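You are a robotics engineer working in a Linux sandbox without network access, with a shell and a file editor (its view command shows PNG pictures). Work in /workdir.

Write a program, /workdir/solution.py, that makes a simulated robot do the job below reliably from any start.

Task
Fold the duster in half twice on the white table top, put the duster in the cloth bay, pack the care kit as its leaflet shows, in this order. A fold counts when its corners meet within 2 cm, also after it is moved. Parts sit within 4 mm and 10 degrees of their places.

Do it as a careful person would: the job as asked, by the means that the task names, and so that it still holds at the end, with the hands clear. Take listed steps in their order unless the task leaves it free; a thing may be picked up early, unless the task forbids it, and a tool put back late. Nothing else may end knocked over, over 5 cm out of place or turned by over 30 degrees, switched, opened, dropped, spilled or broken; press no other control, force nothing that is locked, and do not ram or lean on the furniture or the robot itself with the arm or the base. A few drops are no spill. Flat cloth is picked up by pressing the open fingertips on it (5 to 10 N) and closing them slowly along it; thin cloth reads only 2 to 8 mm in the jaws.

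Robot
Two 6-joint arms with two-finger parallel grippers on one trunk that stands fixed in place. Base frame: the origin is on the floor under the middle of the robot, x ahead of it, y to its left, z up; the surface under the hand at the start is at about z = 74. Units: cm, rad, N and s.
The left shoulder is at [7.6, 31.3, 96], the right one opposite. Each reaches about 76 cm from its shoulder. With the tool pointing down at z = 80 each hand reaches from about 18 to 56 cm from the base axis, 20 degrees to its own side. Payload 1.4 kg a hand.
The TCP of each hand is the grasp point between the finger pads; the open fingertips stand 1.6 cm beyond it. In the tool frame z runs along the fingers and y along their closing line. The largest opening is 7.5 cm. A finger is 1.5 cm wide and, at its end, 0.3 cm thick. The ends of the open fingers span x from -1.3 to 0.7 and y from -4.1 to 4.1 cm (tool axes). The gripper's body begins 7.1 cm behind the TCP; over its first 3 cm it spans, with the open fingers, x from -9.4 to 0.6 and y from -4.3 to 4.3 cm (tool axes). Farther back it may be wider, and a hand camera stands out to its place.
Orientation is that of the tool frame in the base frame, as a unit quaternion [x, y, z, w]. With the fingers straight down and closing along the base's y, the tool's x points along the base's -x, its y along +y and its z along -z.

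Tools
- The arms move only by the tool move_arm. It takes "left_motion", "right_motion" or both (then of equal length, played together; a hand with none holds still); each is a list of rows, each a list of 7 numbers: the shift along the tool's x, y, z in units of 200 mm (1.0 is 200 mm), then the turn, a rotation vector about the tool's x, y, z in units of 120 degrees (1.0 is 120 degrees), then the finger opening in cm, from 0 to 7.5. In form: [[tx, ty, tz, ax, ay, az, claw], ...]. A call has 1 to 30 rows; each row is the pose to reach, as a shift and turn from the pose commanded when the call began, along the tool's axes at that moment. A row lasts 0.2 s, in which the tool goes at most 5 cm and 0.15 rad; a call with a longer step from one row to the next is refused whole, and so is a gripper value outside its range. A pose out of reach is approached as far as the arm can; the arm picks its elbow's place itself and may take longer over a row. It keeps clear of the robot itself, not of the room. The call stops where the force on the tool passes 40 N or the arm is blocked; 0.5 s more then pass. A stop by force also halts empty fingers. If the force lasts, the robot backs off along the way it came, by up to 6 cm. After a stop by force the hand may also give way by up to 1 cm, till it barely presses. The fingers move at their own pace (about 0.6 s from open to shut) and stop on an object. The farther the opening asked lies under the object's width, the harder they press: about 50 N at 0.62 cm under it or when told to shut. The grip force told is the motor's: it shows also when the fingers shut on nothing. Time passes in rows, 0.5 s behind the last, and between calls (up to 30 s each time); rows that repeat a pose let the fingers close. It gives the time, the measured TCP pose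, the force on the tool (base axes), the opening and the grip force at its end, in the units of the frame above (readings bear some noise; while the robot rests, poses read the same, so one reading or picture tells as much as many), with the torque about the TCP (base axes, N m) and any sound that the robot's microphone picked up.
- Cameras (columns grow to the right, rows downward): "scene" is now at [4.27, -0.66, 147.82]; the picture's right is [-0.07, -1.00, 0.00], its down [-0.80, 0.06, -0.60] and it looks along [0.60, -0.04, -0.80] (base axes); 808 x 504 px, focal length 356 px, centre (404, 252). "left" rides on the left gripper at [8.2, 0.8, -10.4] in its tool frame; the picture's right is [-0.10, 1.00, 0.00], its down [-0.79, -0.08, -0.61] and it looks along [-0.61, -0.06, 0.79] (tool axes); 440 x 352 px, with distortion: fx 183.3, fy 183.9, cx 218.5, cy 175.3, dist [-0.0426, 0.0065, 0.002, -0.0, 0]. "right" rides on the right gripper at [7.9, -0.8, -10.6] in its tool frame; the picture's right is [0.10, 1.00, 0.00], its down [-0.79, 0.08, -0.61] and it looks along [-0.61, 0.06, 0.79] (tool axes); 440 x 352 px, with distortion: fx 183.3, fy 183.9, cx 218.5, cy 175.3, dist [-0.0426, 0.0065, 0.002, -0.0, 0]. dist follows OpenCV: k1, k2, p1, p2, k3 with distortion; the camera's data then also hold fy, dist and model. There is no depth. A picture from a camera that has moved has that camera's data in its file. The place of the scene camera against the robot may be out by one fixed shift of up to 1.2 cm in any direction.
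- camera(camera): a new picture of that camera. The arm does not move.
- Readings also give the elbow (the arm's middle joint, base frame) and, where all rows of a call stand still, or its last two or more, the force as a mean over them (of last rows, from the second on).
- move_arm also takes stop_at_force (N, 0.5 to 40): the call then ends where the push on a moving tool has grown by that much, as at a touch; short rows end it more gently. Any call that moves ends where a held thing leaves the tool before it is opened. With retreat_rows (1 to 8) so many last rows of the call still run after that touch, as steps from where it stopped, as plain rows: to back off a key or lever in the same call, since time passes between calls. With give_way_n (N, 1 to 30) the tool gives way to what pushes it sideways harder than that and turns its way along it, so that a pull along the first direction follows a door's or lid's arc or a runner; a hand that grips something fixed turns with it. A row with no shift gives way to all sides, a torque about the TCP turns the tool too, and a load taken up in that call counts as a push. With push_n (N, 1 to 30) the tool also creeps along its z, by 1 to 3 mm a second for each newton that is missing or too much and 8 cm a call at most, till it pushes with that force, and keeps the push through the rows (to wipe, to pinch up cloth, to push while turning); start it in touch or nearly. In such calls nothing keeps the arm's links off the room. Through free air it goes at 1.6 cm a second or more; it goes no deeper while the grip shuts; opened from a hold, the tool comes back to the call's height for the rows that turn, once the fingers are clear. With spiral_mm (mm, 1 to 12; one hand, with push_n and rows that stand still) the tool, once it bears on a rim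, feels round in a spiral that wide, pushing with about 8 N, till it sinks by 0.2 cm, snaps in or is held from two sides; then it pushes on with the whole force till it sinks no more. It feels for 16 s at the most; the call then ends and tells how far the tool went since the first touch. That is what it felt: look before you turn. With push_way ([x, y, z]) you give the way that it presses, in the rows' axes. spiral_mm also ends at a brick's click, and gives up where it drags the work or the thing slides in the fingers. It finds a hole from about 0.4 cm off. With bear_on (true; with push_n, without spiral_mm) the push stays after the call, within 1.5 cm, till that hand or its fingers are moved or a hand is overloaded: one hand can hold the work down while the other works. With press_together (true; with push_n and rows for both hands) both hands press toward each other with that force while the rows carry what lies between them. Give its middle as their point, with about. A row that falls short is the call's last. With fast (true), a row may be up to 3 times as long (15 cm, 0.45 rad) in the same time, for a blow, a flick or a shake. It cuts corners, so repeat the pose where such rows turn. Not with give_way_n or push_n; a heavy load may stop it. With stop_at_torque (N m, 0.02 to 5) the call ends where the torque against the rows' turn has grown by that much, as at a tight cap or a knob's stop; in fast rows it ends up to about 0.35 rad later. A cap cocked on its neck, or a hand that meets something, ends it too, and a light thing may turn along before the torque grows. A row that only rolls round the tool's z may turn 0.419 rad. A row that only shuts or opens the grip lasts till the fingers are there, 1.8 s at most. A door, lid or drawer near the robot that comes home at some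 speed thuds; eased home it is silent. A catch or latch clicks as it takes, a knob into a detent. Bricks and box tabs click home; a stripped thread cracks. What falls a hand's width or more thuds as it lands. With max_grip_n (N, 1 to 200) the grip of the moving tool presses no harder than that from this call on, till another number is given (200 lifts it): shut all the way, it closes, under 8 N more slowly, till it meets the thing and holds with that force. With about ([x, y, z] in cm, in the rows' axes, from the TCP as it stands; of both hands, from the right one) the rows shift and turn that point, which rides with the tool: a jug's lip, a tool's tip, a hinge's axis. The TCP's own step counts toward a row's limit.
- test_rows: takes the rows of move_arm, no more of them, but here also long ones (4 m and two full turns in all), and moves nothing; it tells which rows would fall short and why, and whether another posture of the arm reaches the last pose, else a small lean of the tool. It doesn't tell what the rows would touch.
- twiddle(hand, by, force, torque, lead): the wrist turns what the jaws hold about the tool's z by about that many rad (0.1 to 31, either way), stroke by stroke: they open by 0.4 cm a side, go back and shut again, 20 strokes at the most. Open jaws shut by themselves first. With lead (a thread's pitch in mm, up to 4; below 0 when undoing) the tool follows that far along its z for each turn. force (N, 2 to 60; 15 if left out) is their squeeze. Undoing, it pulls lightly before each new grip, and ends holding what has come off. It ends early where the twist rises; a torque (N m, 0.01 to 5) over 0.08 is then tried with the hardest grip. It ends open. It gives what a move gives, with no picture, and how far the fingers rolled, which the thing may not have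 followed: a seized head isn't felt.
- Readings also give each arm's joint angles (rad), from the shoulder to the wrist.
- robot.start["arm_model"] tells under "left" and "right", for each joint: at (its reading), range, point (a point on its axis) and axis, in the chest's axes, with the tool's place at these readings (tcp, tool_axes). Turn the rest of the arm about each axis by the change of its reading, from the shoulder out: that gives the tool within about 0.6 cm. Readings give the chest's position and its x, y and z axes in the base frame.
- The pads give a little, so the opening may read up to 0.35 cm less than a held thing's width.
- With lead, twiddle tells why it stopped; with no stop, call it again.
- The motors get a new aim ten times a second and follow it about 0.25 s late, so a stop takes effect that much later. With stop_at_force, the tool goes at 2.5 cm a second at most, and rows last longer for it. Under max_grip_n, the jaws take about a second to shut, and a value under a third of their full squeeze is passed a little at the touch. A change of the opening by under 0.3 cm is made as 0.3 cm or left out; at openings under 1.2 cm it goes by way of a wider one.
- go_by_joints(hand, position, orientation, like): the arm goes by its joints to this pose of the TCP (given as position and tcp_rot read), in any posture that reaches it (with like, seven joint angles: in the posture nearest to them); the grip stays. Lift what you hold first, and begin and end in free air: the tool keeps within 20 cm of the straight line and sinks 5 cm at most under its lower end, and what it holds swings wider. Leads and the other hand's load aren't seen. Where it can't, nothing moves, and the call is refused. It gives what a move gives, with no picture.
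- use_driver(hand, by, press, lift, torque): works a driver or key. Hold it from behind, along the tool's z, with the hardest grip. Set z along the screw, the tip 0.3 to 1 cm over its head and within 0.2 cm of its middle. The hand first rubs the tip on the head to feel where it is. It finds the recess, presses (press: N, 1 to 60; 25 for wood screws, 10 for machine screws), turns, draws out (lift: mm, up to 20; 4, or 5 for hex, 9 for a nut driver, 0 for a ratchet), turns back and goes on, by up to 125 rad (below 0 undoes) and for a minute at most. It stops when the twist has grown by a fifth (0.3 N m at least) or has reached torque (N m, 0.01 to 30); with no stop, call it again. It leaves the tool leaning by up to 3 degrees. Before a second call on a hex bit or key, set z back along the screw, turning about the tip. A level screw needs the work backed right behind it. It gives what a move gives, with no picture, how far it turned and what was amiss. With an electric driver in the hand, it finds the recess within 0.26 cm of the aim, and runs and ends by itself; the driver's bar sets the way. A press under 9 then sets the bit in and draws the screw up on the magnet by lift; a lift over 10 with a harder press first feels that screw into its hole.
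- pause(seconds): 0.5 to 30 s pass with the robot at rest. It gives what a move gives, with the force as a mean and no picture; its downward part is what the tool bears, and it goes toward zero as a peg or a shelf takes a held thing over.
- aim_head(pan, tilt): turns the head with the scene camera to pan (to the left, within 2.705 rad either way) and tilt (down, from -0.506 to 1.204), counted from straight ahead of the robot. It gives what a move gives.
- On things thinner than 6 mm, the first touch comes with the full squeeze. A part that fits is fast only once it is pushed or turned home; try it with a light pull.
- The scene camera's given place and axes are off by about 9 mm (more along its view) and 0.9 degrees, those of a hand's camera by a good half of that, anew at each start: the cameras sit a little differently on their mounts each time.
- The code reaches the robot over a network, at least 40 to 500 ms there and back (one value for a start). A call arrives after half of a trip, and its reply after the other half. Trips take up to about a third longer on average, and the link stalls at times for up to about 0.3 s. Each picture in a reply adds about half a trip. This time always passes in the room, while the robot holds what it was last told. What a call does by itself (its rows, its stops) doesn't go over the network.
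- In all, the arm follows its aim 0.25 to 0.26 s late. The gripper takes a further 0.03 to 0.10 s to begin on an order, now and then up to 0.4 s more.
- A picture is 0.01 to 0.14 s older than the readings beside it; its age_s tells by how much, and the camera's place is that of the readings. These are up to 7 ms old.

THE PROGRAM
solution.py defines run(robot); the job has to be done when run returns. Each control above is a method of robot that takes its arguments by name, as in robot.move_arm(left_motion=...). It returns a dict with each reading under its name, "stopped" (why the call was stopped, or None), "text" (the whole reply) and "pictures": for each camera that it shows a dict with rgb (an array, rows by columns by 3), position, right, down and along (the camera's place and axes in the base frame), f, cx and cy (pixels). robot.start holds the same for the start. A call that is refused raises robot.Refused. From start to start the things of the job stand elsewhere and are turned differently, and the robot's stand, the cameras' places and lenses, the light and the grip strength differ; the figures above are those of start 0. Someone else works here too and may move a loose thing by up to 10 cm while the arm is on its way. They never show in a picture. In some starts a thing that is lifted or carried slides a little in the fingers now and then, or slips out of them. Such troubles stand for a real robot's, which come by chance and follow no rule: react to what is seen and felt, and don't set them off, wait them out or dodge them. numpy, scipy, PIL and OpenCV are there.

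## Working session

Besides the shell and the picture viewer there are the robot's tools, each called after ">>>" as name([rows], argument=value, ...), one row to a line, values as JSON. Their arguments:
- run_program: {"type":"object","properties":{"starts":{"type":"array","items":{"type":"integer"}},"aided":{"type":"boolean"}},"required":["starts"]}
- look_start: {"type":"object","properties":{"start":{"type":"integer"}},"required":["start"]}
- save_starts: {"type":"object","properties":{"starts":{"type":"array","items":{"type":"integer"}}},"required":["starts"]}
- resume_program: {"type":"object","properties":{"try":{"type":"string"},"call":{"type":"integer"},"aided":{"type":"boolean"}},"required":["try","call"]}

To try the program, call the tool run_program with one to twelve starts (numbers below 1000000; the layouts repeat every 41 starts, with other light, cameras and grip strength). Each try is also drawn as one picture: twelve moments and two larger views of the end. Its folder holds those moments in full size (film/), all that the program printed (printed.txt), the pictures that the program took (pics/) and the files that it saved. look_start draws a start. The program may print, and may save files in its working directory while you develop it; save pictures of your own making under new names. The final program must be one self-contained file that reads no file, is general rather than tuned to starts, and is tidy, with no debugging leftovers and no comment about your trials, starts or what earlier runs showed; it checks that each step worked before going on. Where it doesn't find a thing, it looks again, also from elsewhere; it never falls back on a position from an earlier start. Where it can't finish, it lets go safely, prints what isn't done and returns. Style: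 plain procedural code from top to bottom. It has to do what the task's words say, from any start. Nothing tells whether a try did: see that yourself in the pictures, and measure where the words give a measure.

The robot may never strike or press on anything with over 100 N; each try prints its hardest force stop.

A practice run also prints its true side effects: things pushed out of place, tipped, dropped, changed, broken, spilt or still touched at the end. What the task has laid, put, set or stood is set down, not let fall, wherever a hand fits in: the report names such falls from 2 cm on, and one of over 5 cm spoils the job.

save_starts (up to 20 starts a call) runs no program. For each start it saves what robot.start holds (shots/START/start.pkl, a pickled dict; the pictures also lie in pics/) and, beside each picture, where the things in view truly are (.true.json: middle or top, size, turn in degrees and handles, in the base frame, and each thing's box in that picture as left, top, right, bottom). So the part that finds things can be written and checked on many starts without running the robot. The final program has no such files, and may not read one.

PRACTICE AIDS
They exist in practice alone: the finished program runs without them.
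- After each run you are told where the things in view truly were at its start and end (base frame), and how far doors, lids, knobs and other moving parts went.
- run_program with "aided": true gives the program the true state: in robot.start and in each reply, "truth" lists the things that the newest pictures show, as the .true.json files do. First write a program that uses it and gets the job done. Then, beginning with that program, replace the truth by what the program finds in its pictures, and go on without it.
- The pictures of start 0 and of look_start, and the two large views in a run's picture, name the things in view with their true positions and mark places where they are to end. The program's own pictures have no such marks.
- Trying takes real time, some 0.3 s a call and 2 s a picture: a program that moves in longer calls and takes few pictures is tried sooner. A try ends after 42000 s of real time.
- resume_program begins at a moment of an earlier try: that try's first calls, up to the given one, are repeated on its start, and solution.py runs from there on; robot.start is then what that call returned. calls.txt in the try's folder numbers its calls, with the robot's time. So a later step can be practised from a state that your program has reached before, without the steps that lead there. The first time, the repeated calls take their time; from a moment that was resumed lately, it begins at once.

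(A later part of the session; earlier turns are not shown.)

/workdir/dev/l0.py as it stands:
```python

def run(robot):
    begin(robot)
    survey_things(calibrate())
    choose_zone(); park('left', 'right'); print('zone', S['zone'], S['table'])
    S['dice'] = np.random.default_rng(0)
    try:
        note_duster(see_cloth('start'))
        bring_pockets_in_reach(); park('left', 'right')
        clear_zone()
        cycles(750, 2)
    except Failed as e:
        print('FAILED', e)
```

View /tmp/m.png

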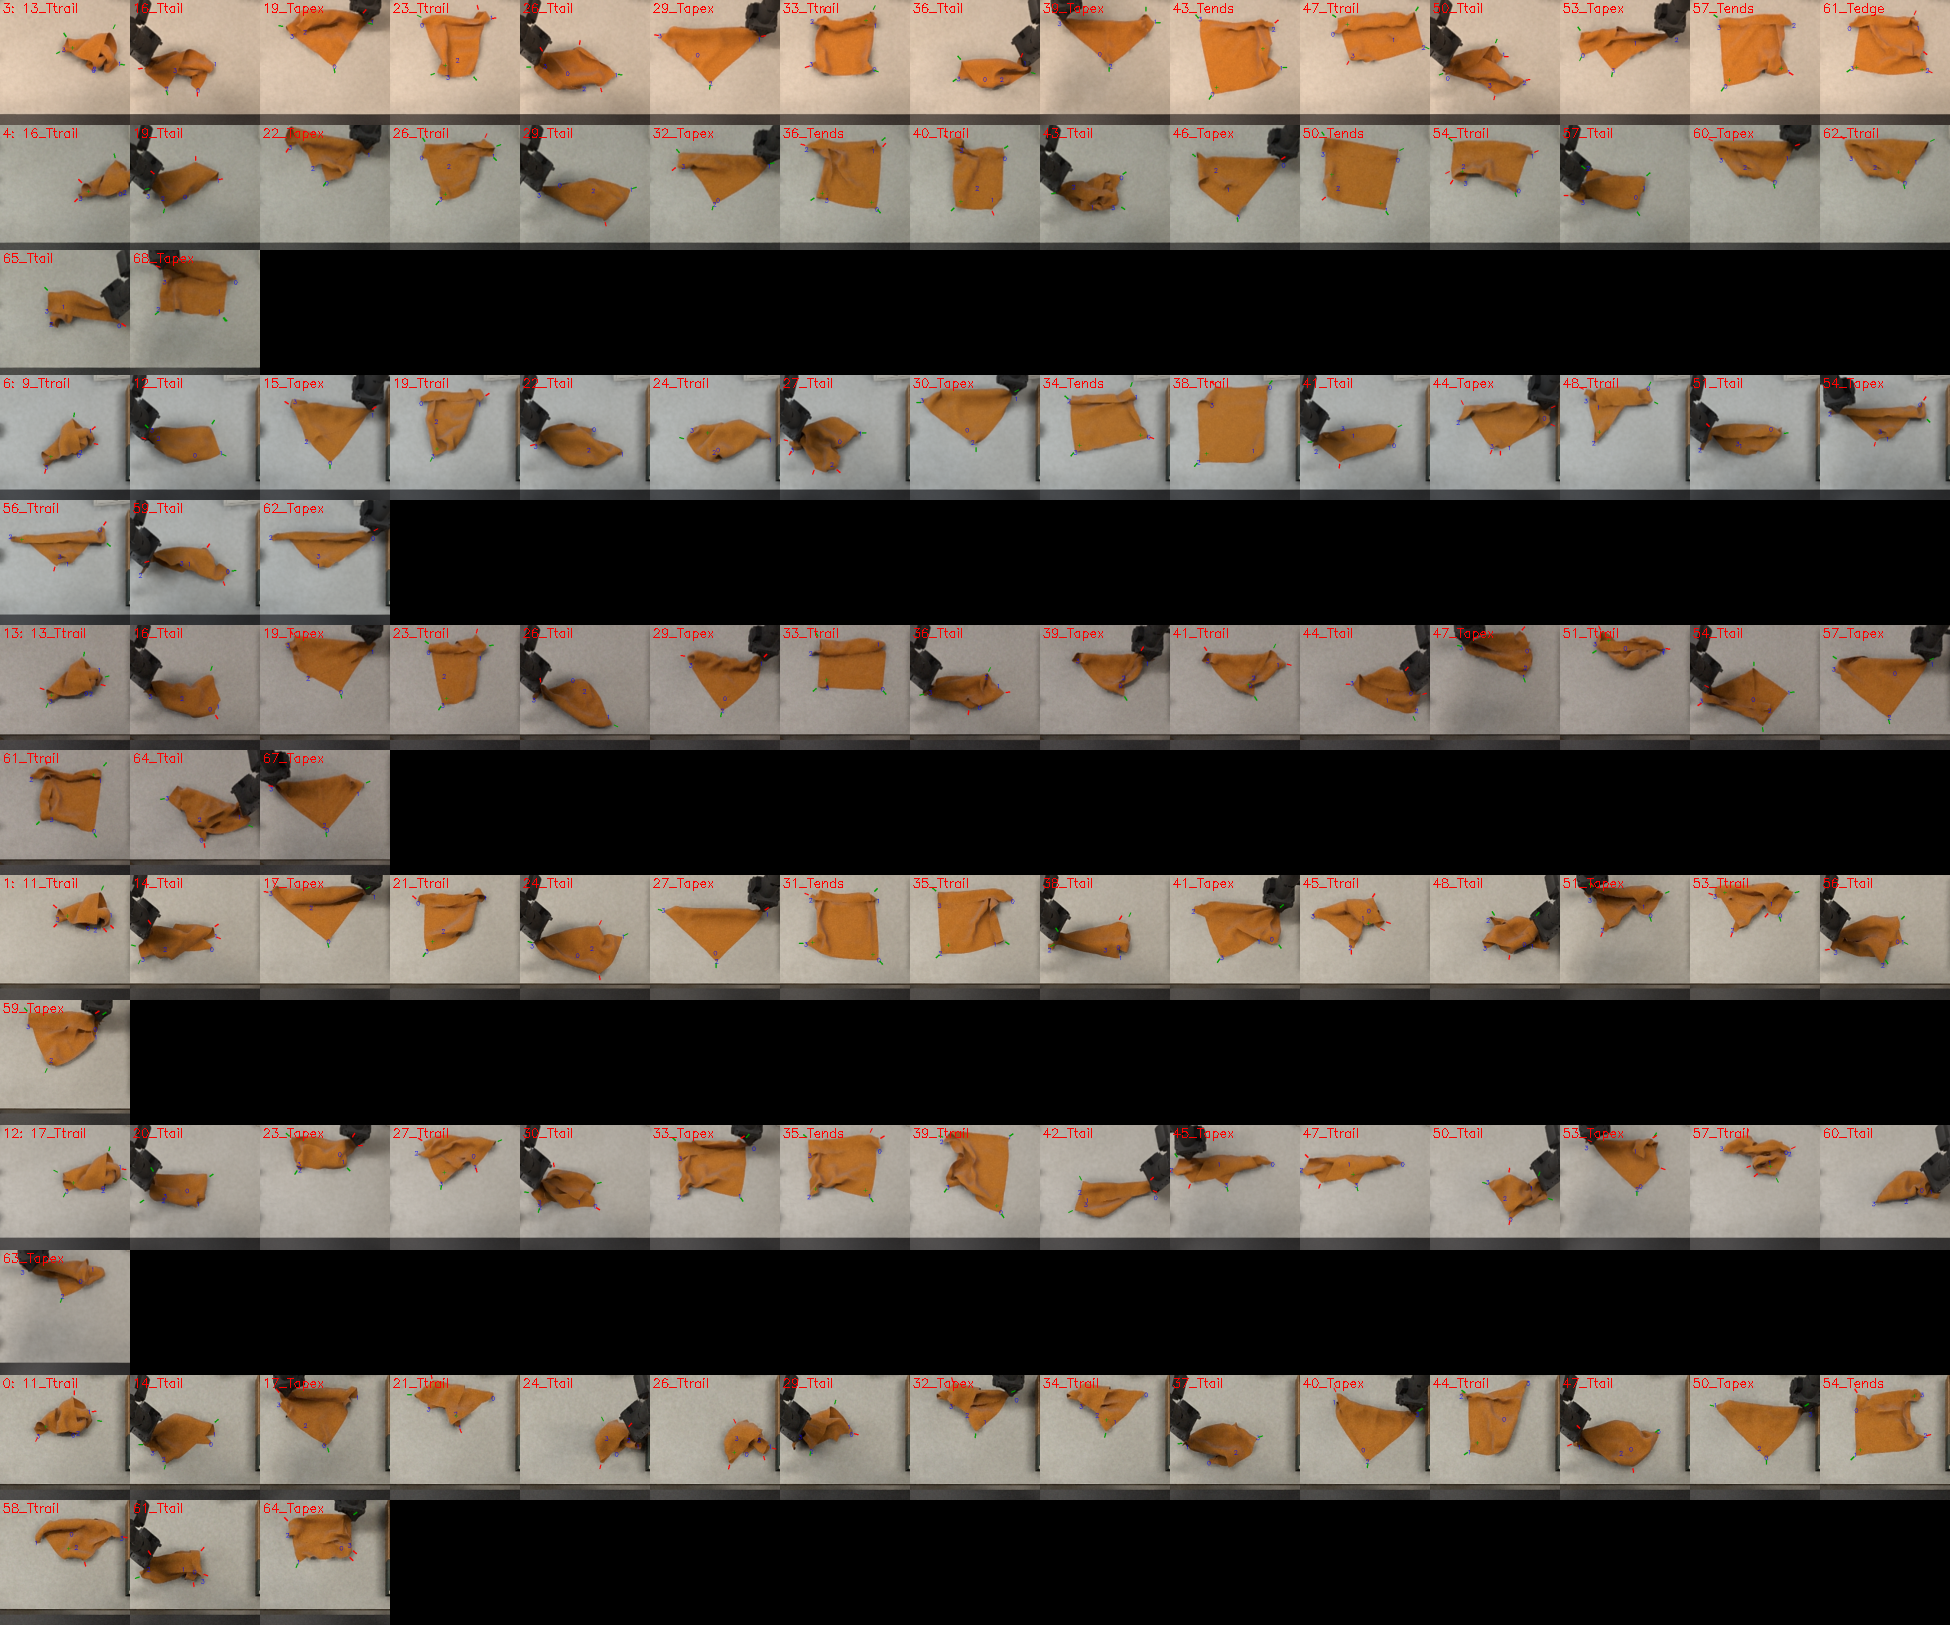

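```bash
cd /workdir/dev
for r in 126 127 128 129; do for d in ../runs/$r*; do echo "== $d"; sed -n '/^def run(/,$p' $d/solution.py | cut -c1-200 | head -32; break; done; done; grep -l "max_grip_n" ../runs/*/solution.py | wc -l; grep -n "max_grip_n" *.py | cut -c1-160 | head; grep -h "pat \(swept\|held\|free\)\|LAID\|FOLDED" ../runs/12[6-9]*/log.txt | cut -c1-200 | head -40
```

```text
== ../runs/126_start14
def run(robot):
    resume(robot, '124_start14', 'edge19'); resync('left', 'right')
    c = corner_now(3); print('C3', c)
    inward = unit([1, -1.0])
    go_over('left', holding('left', c[:2], 6, tool(-0.78, 0.1))); keep(look('left'), 'before')
    dab('left', c[:2] + inward * 3, -0.78 - 1.0, 5, 6, c[:2] - inward * 0.0)
    dab('left', c[:2] + inward * 1.0, -0.78 - 1.0, 20, 30)
    c = corner_now(2); print('C2', c)
    inward = unit([-1, -1.0])
    go_over('left', holding('left', c[:2], 6, tool(-0.78, 0.1))); keep(look('left'), 'before')
    dab('left', c[:2] + inward * 2, -0.78, 20, 30)
    dab('left', c[:2] + inward * 5, -0.78, 8, 6, c[:2] - inward * 1.0)
    for k in range(3):
        note(robot.pause(seconds=30)); print('WAIT', corner_now(3), corner_now(2), corner_now(1))
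== ../runs/127_start14
def run(robot):
    resume(robot, '124_start14', 'edge19'); resync('left', 'right')
    c = corner_now(3); print('C3', c)
    hold_flat('left', 3, c[:2] + [0.2, -0.2], -0.78, (0, 10, 30))
    flat_grip('left', 3, c[:2], unit([1, -1.0]), 1, (1, 20)); park('left')
    c = corner_now(1); print('C1', c)
    hold_flat('right', 1, c[:2] + [-0.3, 0.3], 0.3, (0, 10, 30))
    c = corner_now(0); print('C0', c)
    flat_grip('right', 0, c[:2], unit([1, 1.0]), -1, (1, 20))
== ../runs/128_start14
def run(robot):
    resume(robot, '124_start14', 'edge19'); resync('left', 'right')
    outline = see_cloth('loop'); S['last step'] = ''
    spread_more(outline, 0); withdraw()
    outline = see_cloth('loop'); note_duster(outline); is_strip(outline); mark('half')
    S['rolled'] = second_fold(outline); withdraw(); note_duster(see_cloth('loop')); mark('rolled')
    square_up(*S['rolled']); withdraw(); outline = see_cloth('loop'); is_square(outline); mark('square')
== ../runs/129_start14
def run(robot):
    resume(robot, '128_start14', 'half'); resync('left', 'right')
    turn_strip(see_cloth('loop')); withdraw()
    outline = see_cloth('loop'); note_duster(outline); mark('turned')
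    S['P'] = VARIANTS[0]
    second_fold(outline); withdraw(); outline = see_cloth('loop'); is_square(outline); mark('square')
0
 384.0 LAID (0.2 -1.3 0.0) (0.3 -0.3 0.0)
 392.2    pat swept left [-0.42 -0.95  0.71] [-0.7, 0.7, -0.3] [[0.5, 0.1, 0.4], [0.5, -1.2, 0.5]]
 392.2    pat swept right [-0.66  1.18  0.7 ] [0.0, 0.2, 0.2] [[-0.1, 1.4, 0.6], [0.2, 1.0, 0.4]]
 396.3    pat held left [-0.36 -0.88 -0.06] [-0.7, 0.4, 2.4] [[0.5, 0.1, 0.0], [0.6, -1.1, 0.1]]
 396.3    pat held right [-0.6   1.11 -0.11] [-0.7, -0.1, 1.9] [[-0.0, 1.5, 0.1], [0.2, 1.1, 0.0]]
 398.2    pat free left [-0.98 -1.03  3.83] [0.6, -0.3, -1.4] [[0.5, 0.1, 0.3], [0.5, -1.1, 0.4]]
 398.2    pat free right [-1.02  1.23  3.61] [0.1, -0.8, -0.5] [[-0.1, 1.4, 0.4], [0.2, 1.0, 0.3]]
 401.1 FOLDED (-0.0 -1.2 0.1) (-0.3 0.4 0.1)
 499.5    pat swept left [-0.73 -0.98  0.12] [-0.3, -1.5, -0.4] [[2.4, 1.9, 0.2], [2.7, 1.9, 0.1], [2.7, 0.9, 1.2], [4.2, 0.8, 0.1]]
 503.5    pat held left [-0.75 -1.02 -0.  ] [-2.3, 0.3, 4.6] [[2.4, 1.9, 0.2], [2.7, 1.9, 0.1], [2.7, 1.0, 1.0], [4.2, 0.9, 0.1]]
 505.2    pat free left [-1.29 -0.98  3.01] [-0.2, -0.1, 0.2] [[2.4, 1.9, 0.2], [2.7, 1.9, 0.1], [2.7, 0.8, 1.2], [4.1, 0.8, 0.1]]
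```

```bash
cd /workdir/dev; for r in 073 076 077 079 081 082; do echo "== $r"; for d in ../runs/$r*; do echo -n "${d##*start}: "; grep -oE 'top [0-9]+ loop .*\]\], [0-9.]+| (TURN|ENDS|TRAIL|EDGE|FLAT|FOLDED|STRIP|PACKET|BAY)\b' $d/log.txt | sed -E 's/top.*\]\], 0?\.?//' | tr -d '\n' | sed 's/TURN/U /g;s/ENDS/N /g;s/TRAIL/T /g;s/EDGE/E /g' | cut -c1-150; echo; done; done
```

```text
== 073
0: 23485397 E 566 E 78 E 5 STRIP

1: 245187 E 52 STRIP27 PACKET26 BAY263145

10: 214778 E 482826283

12: 234349474445

2: 22526969716978 E 82 E 53

3: 234243647179 E 34747

4: 2153463123444241

5: 21434785 E 5 STRIP2833

6: 2122445764695861

7: 21476 E 81 E 5428323936

8: 25385981 E 5272 E 7782 E 72 E 

9: 213542485656625661

== 076
12: 23 U 26 U 33 N 28 U 31 N 21 T 32 U 38 U 

13: 22 U 27 U 41 U 33 N 47 U 57 U 72 E 98 E 5 STRIP

14: 22 U 28 U 24 U 4 U 4 N 65 U 29 N 71 E 85 E 5 STRIP

15: 21 N 35 U 35 U 35 E  U 39 U 34 T 27 N 35 N 45 N 

16: 21 U 35 U 35 U 33 U 33 U 33 U 82 N 58 E  N 63 N 

17: 21 U 32 U 31 T 31 U 36 N 65 N 85 E 82 N 98 E 

18: 24 U 48 U 41 U 7 U 58 U 68 E 97 E 52 STRIP27 PACKET

2: 22 U 37 N 72 N 69 U 57 U 75 E 97 U 79 U 81 U 

4: 21 N 25 U 25 U 21 T 41 N 46 U 58 U 44 N 

6: 21 N 3 U 54 U 44 U 69 U 29 U 4 U 34 N 25 N 

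7: 21 N 38 U 68 E  U 3 U 35 T 32 N 58 U 63 N 38 U 

9: 21 T 36 N 58 E 81 E 49 STRIP25 T 2 N 24 N 

== 077
0: 23 T 24 N 47 U 7 U 75 E 88 FLAT51 STRIP28 PACKET27 BAY27 T 22 N 22 T 26 N 45 U 59 N 54 U 7 E 78 U 78 U 77 U 87 E 86 FLAT

10: 21 T 32 N 43 U 41 N 53 E 51 U 55 U 72 U 62 E 85 E 83 FLAT92 FLAT53 STRIP29 T 32 N 61 E 85 E 89 E 

11: 22 T 28 N 45 U 4 U 63 U 6 N 77 FLAT84 N 79 FLAT5 STRIP28 T 26 N 27 T 54 N 45 U 69 N 47 U 42 N 41 U 35 T 33 N 4 T 

19: 21 T 27 N 4 U 71 E 97 FLAT51 STRIP35 T 28 N 44 U 78 U 57 N 8 FLAT76 E 8 FLAT51 U 51 N 48 U 44 N 61 N 64 U 51 U 49 N 64 N 6 N 61 U 

21: 22 T 36 N 43 N 43 U 43 N 43 N 43 N 43 N 43 U 36 T 37 N 59 N 7 U 67 N 55 U 56 U 7 E  U 47 E 47 N 44 U 67 U 8 FLAT U 7 N 

22: 22 T 37 N 42 U 4 T 28 N 44 U 65 N 69 U 69 U 62 E  U 53 E 63 U 67 U 72 E  U 55 U 61 U 51 U 49 E  N 84 E 97 FLAT51 N 63 E  U 

24: 2 T 37 N 45 T 42 U 42 N 46 U 54 E 82 FLAT52 STRIP27 PACKET27 BAY27 T 24 N 23 T 2 N 31 T 34 N 37 T 27 N 28 T 24 N 25 T 28 N 34 T 29 N 

25: 21 T 29 N 3 T 4 N 54 U 35 T 35 N 51 U 69 U 54 U 69 U 69 U 7 U 81 U 74 E 82 E 92 U 75 U 59 U 61 E 79 E 89 E 92 U 

26: 25 T 38 U 39 T 39 U 6 U 56 U 62 N 96 E 83 N 56 U 54 U 64 E 83 FLAT53 STRIP3 T 34 N 33 T 28 N 46 U 73 E 96 FLAT5 U 5 U 5 U 

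3: 23 T 3 N 39 T 35 N 48 U 77 U 77 FLAT97 FLAT52 STRIP28 T 2 T 32 N 34 T 35 N 48 U 44 U 38 T 25 N 24 T 28 N 33 T 31 N 28 T 

5: 21 T 38 N 43 U 78 U 64 E  U 69 E 89 FLAT52 STRIP52 STRIP52 STRIP52 STRIP52 STRIP52 STRIP52 STRIP52 STRIP52 STRIP52 STRIP52 STRIP52 STRIP52 STRIP52 STR

8: 25 T 33 N 62 U 75 E 87 FLAT51 STRIP26 T 36 N 45 U 77 U 47 N 63 U 63 U 63 U 63 U 63 U 63 U 63 U 63 U 63 U 63 U 63 U 63 U 63 U 44 U 3 T 3 N 56 U 65 N 75

== 079
19: 97 E 92 E  FOLDED45 U 76 U 86 E 91 U 

== 081
19: 97 E 99 E  FOLDED55 STRIP

== 082
1: 2 T 48 U 72 U 77 E 99 E  FOLDED5252 STRIP26 PACKET27 BAY27 T 5 U 6 U 

12: 23 T 37 T 43 U 89 E 82 N 82 U 72 E 65 N 85 E 86 E 

13: 22 T 55 U 58 E 87 E 89 N 86 E 96 E 99 E  FOLDED3737 T 35 N 5 U 72 T 

14: 22 T 45 U 42 U 56 N 73 E 89 E  FOLDED5147 U 84 E 78 U 69 N 38 T 

15: 21 T 45 U 6 E  FOLDED495 STRIP27 T 36 U 31 T 48 N 39 T 39 U 

16: 21 T 48 U 71 E 92 E 97 E  FOLDED58 E 27 T 33 T 49 U 43 N 85 E 85 E 

17: 21 T 33 U 62 U 75 U 63 E 63 E 83 E 96 E 98 E 98 U 66 E 88 U 

2: 22 T 42 U 61 E 98 E 87 E 99 E 88 E  FOLDED5151 STRIP49 STRIP25 PACKET26 BAY26 T 

4: 21 T 47 U 6 E 97 E 89 E 88 E 9 E  FOLDED5151 STRIP25 PACKET25 BAY25 T 

6: 21 T 48 U 66 E 94 E  FOLDED548 U 41 N 43 T 48 U 93 E 85 E 88 E 

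7: 21 T 6 U 65 E 94 E  FOLDED495 STRIP27 PACKET27 BAY27 T 56 U 51 U 7 U 83 U 76 U 

9: 21 T 38 U 29 T 54 U 84 N 48 U 38 U 75 E 95 N 85 E 89 E 
```

```bash
cd /workdir/dev; ls -t | head -60; wc -l a_core.py b_cal.py c_see.py d_parts.py e_cloth.py e_cloth_v9.py m0.py l0.py e9.py; cat mk.sh
```

```text
s2.py
t13.py
l0.py
m0.py
dbg4.py
dbg3.py
e_cloth.py
w4.py
e_cloth_v14.py
w2.py
w3.py
a_core.py
b.sh
e_cloth_v13.py
mock.py
t10.py
w1.py
e_cloth_v12.py
v2.py
v1.py
z3.py
e_cloth_v11.py
mk.sh
e_cloth_v10.py
t12.py
n11.py
n10.py
u0.py
n9.py
r.sh
n8.py
n7.py
n6.py
n5.py
n4.py
t11.py
n3.py
n2.py
zz.py
n1.py
m3.py
m2.py
e_cloth_v9.py
p12.py
m1.py
ed.py
d_parts.py
e_cloth_v8.py
a_core_v7.py
e_cloth_v7.py
s3.py
q2.py
j9.py
e_cloth_v6.py
st.py
q1.py
e_cloth_v5.py
q0.py
l1.py
   406 a_core.py
   155 b_cal.py
   304 c_see.py
   668 d_parts.py
   860 e_cloth.py
   830 e_cloth_v9.py
    46 m0.py
    13 l0.py
    29 e9.py
  3311 total
#!/bin/bash
cd /workdir/dev; cat a_core.py b_cal.py c_see.py d_parts.py e_cloth.py dbg2.py dbg3.py dbg4.py "$@" > ../solution.py; python3 -m pyflakes ../solution.py 2>/dev/null | grep -v redefinition | head; python3 -c "import ast;ast.parse(open('../solution.py').read())"
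```

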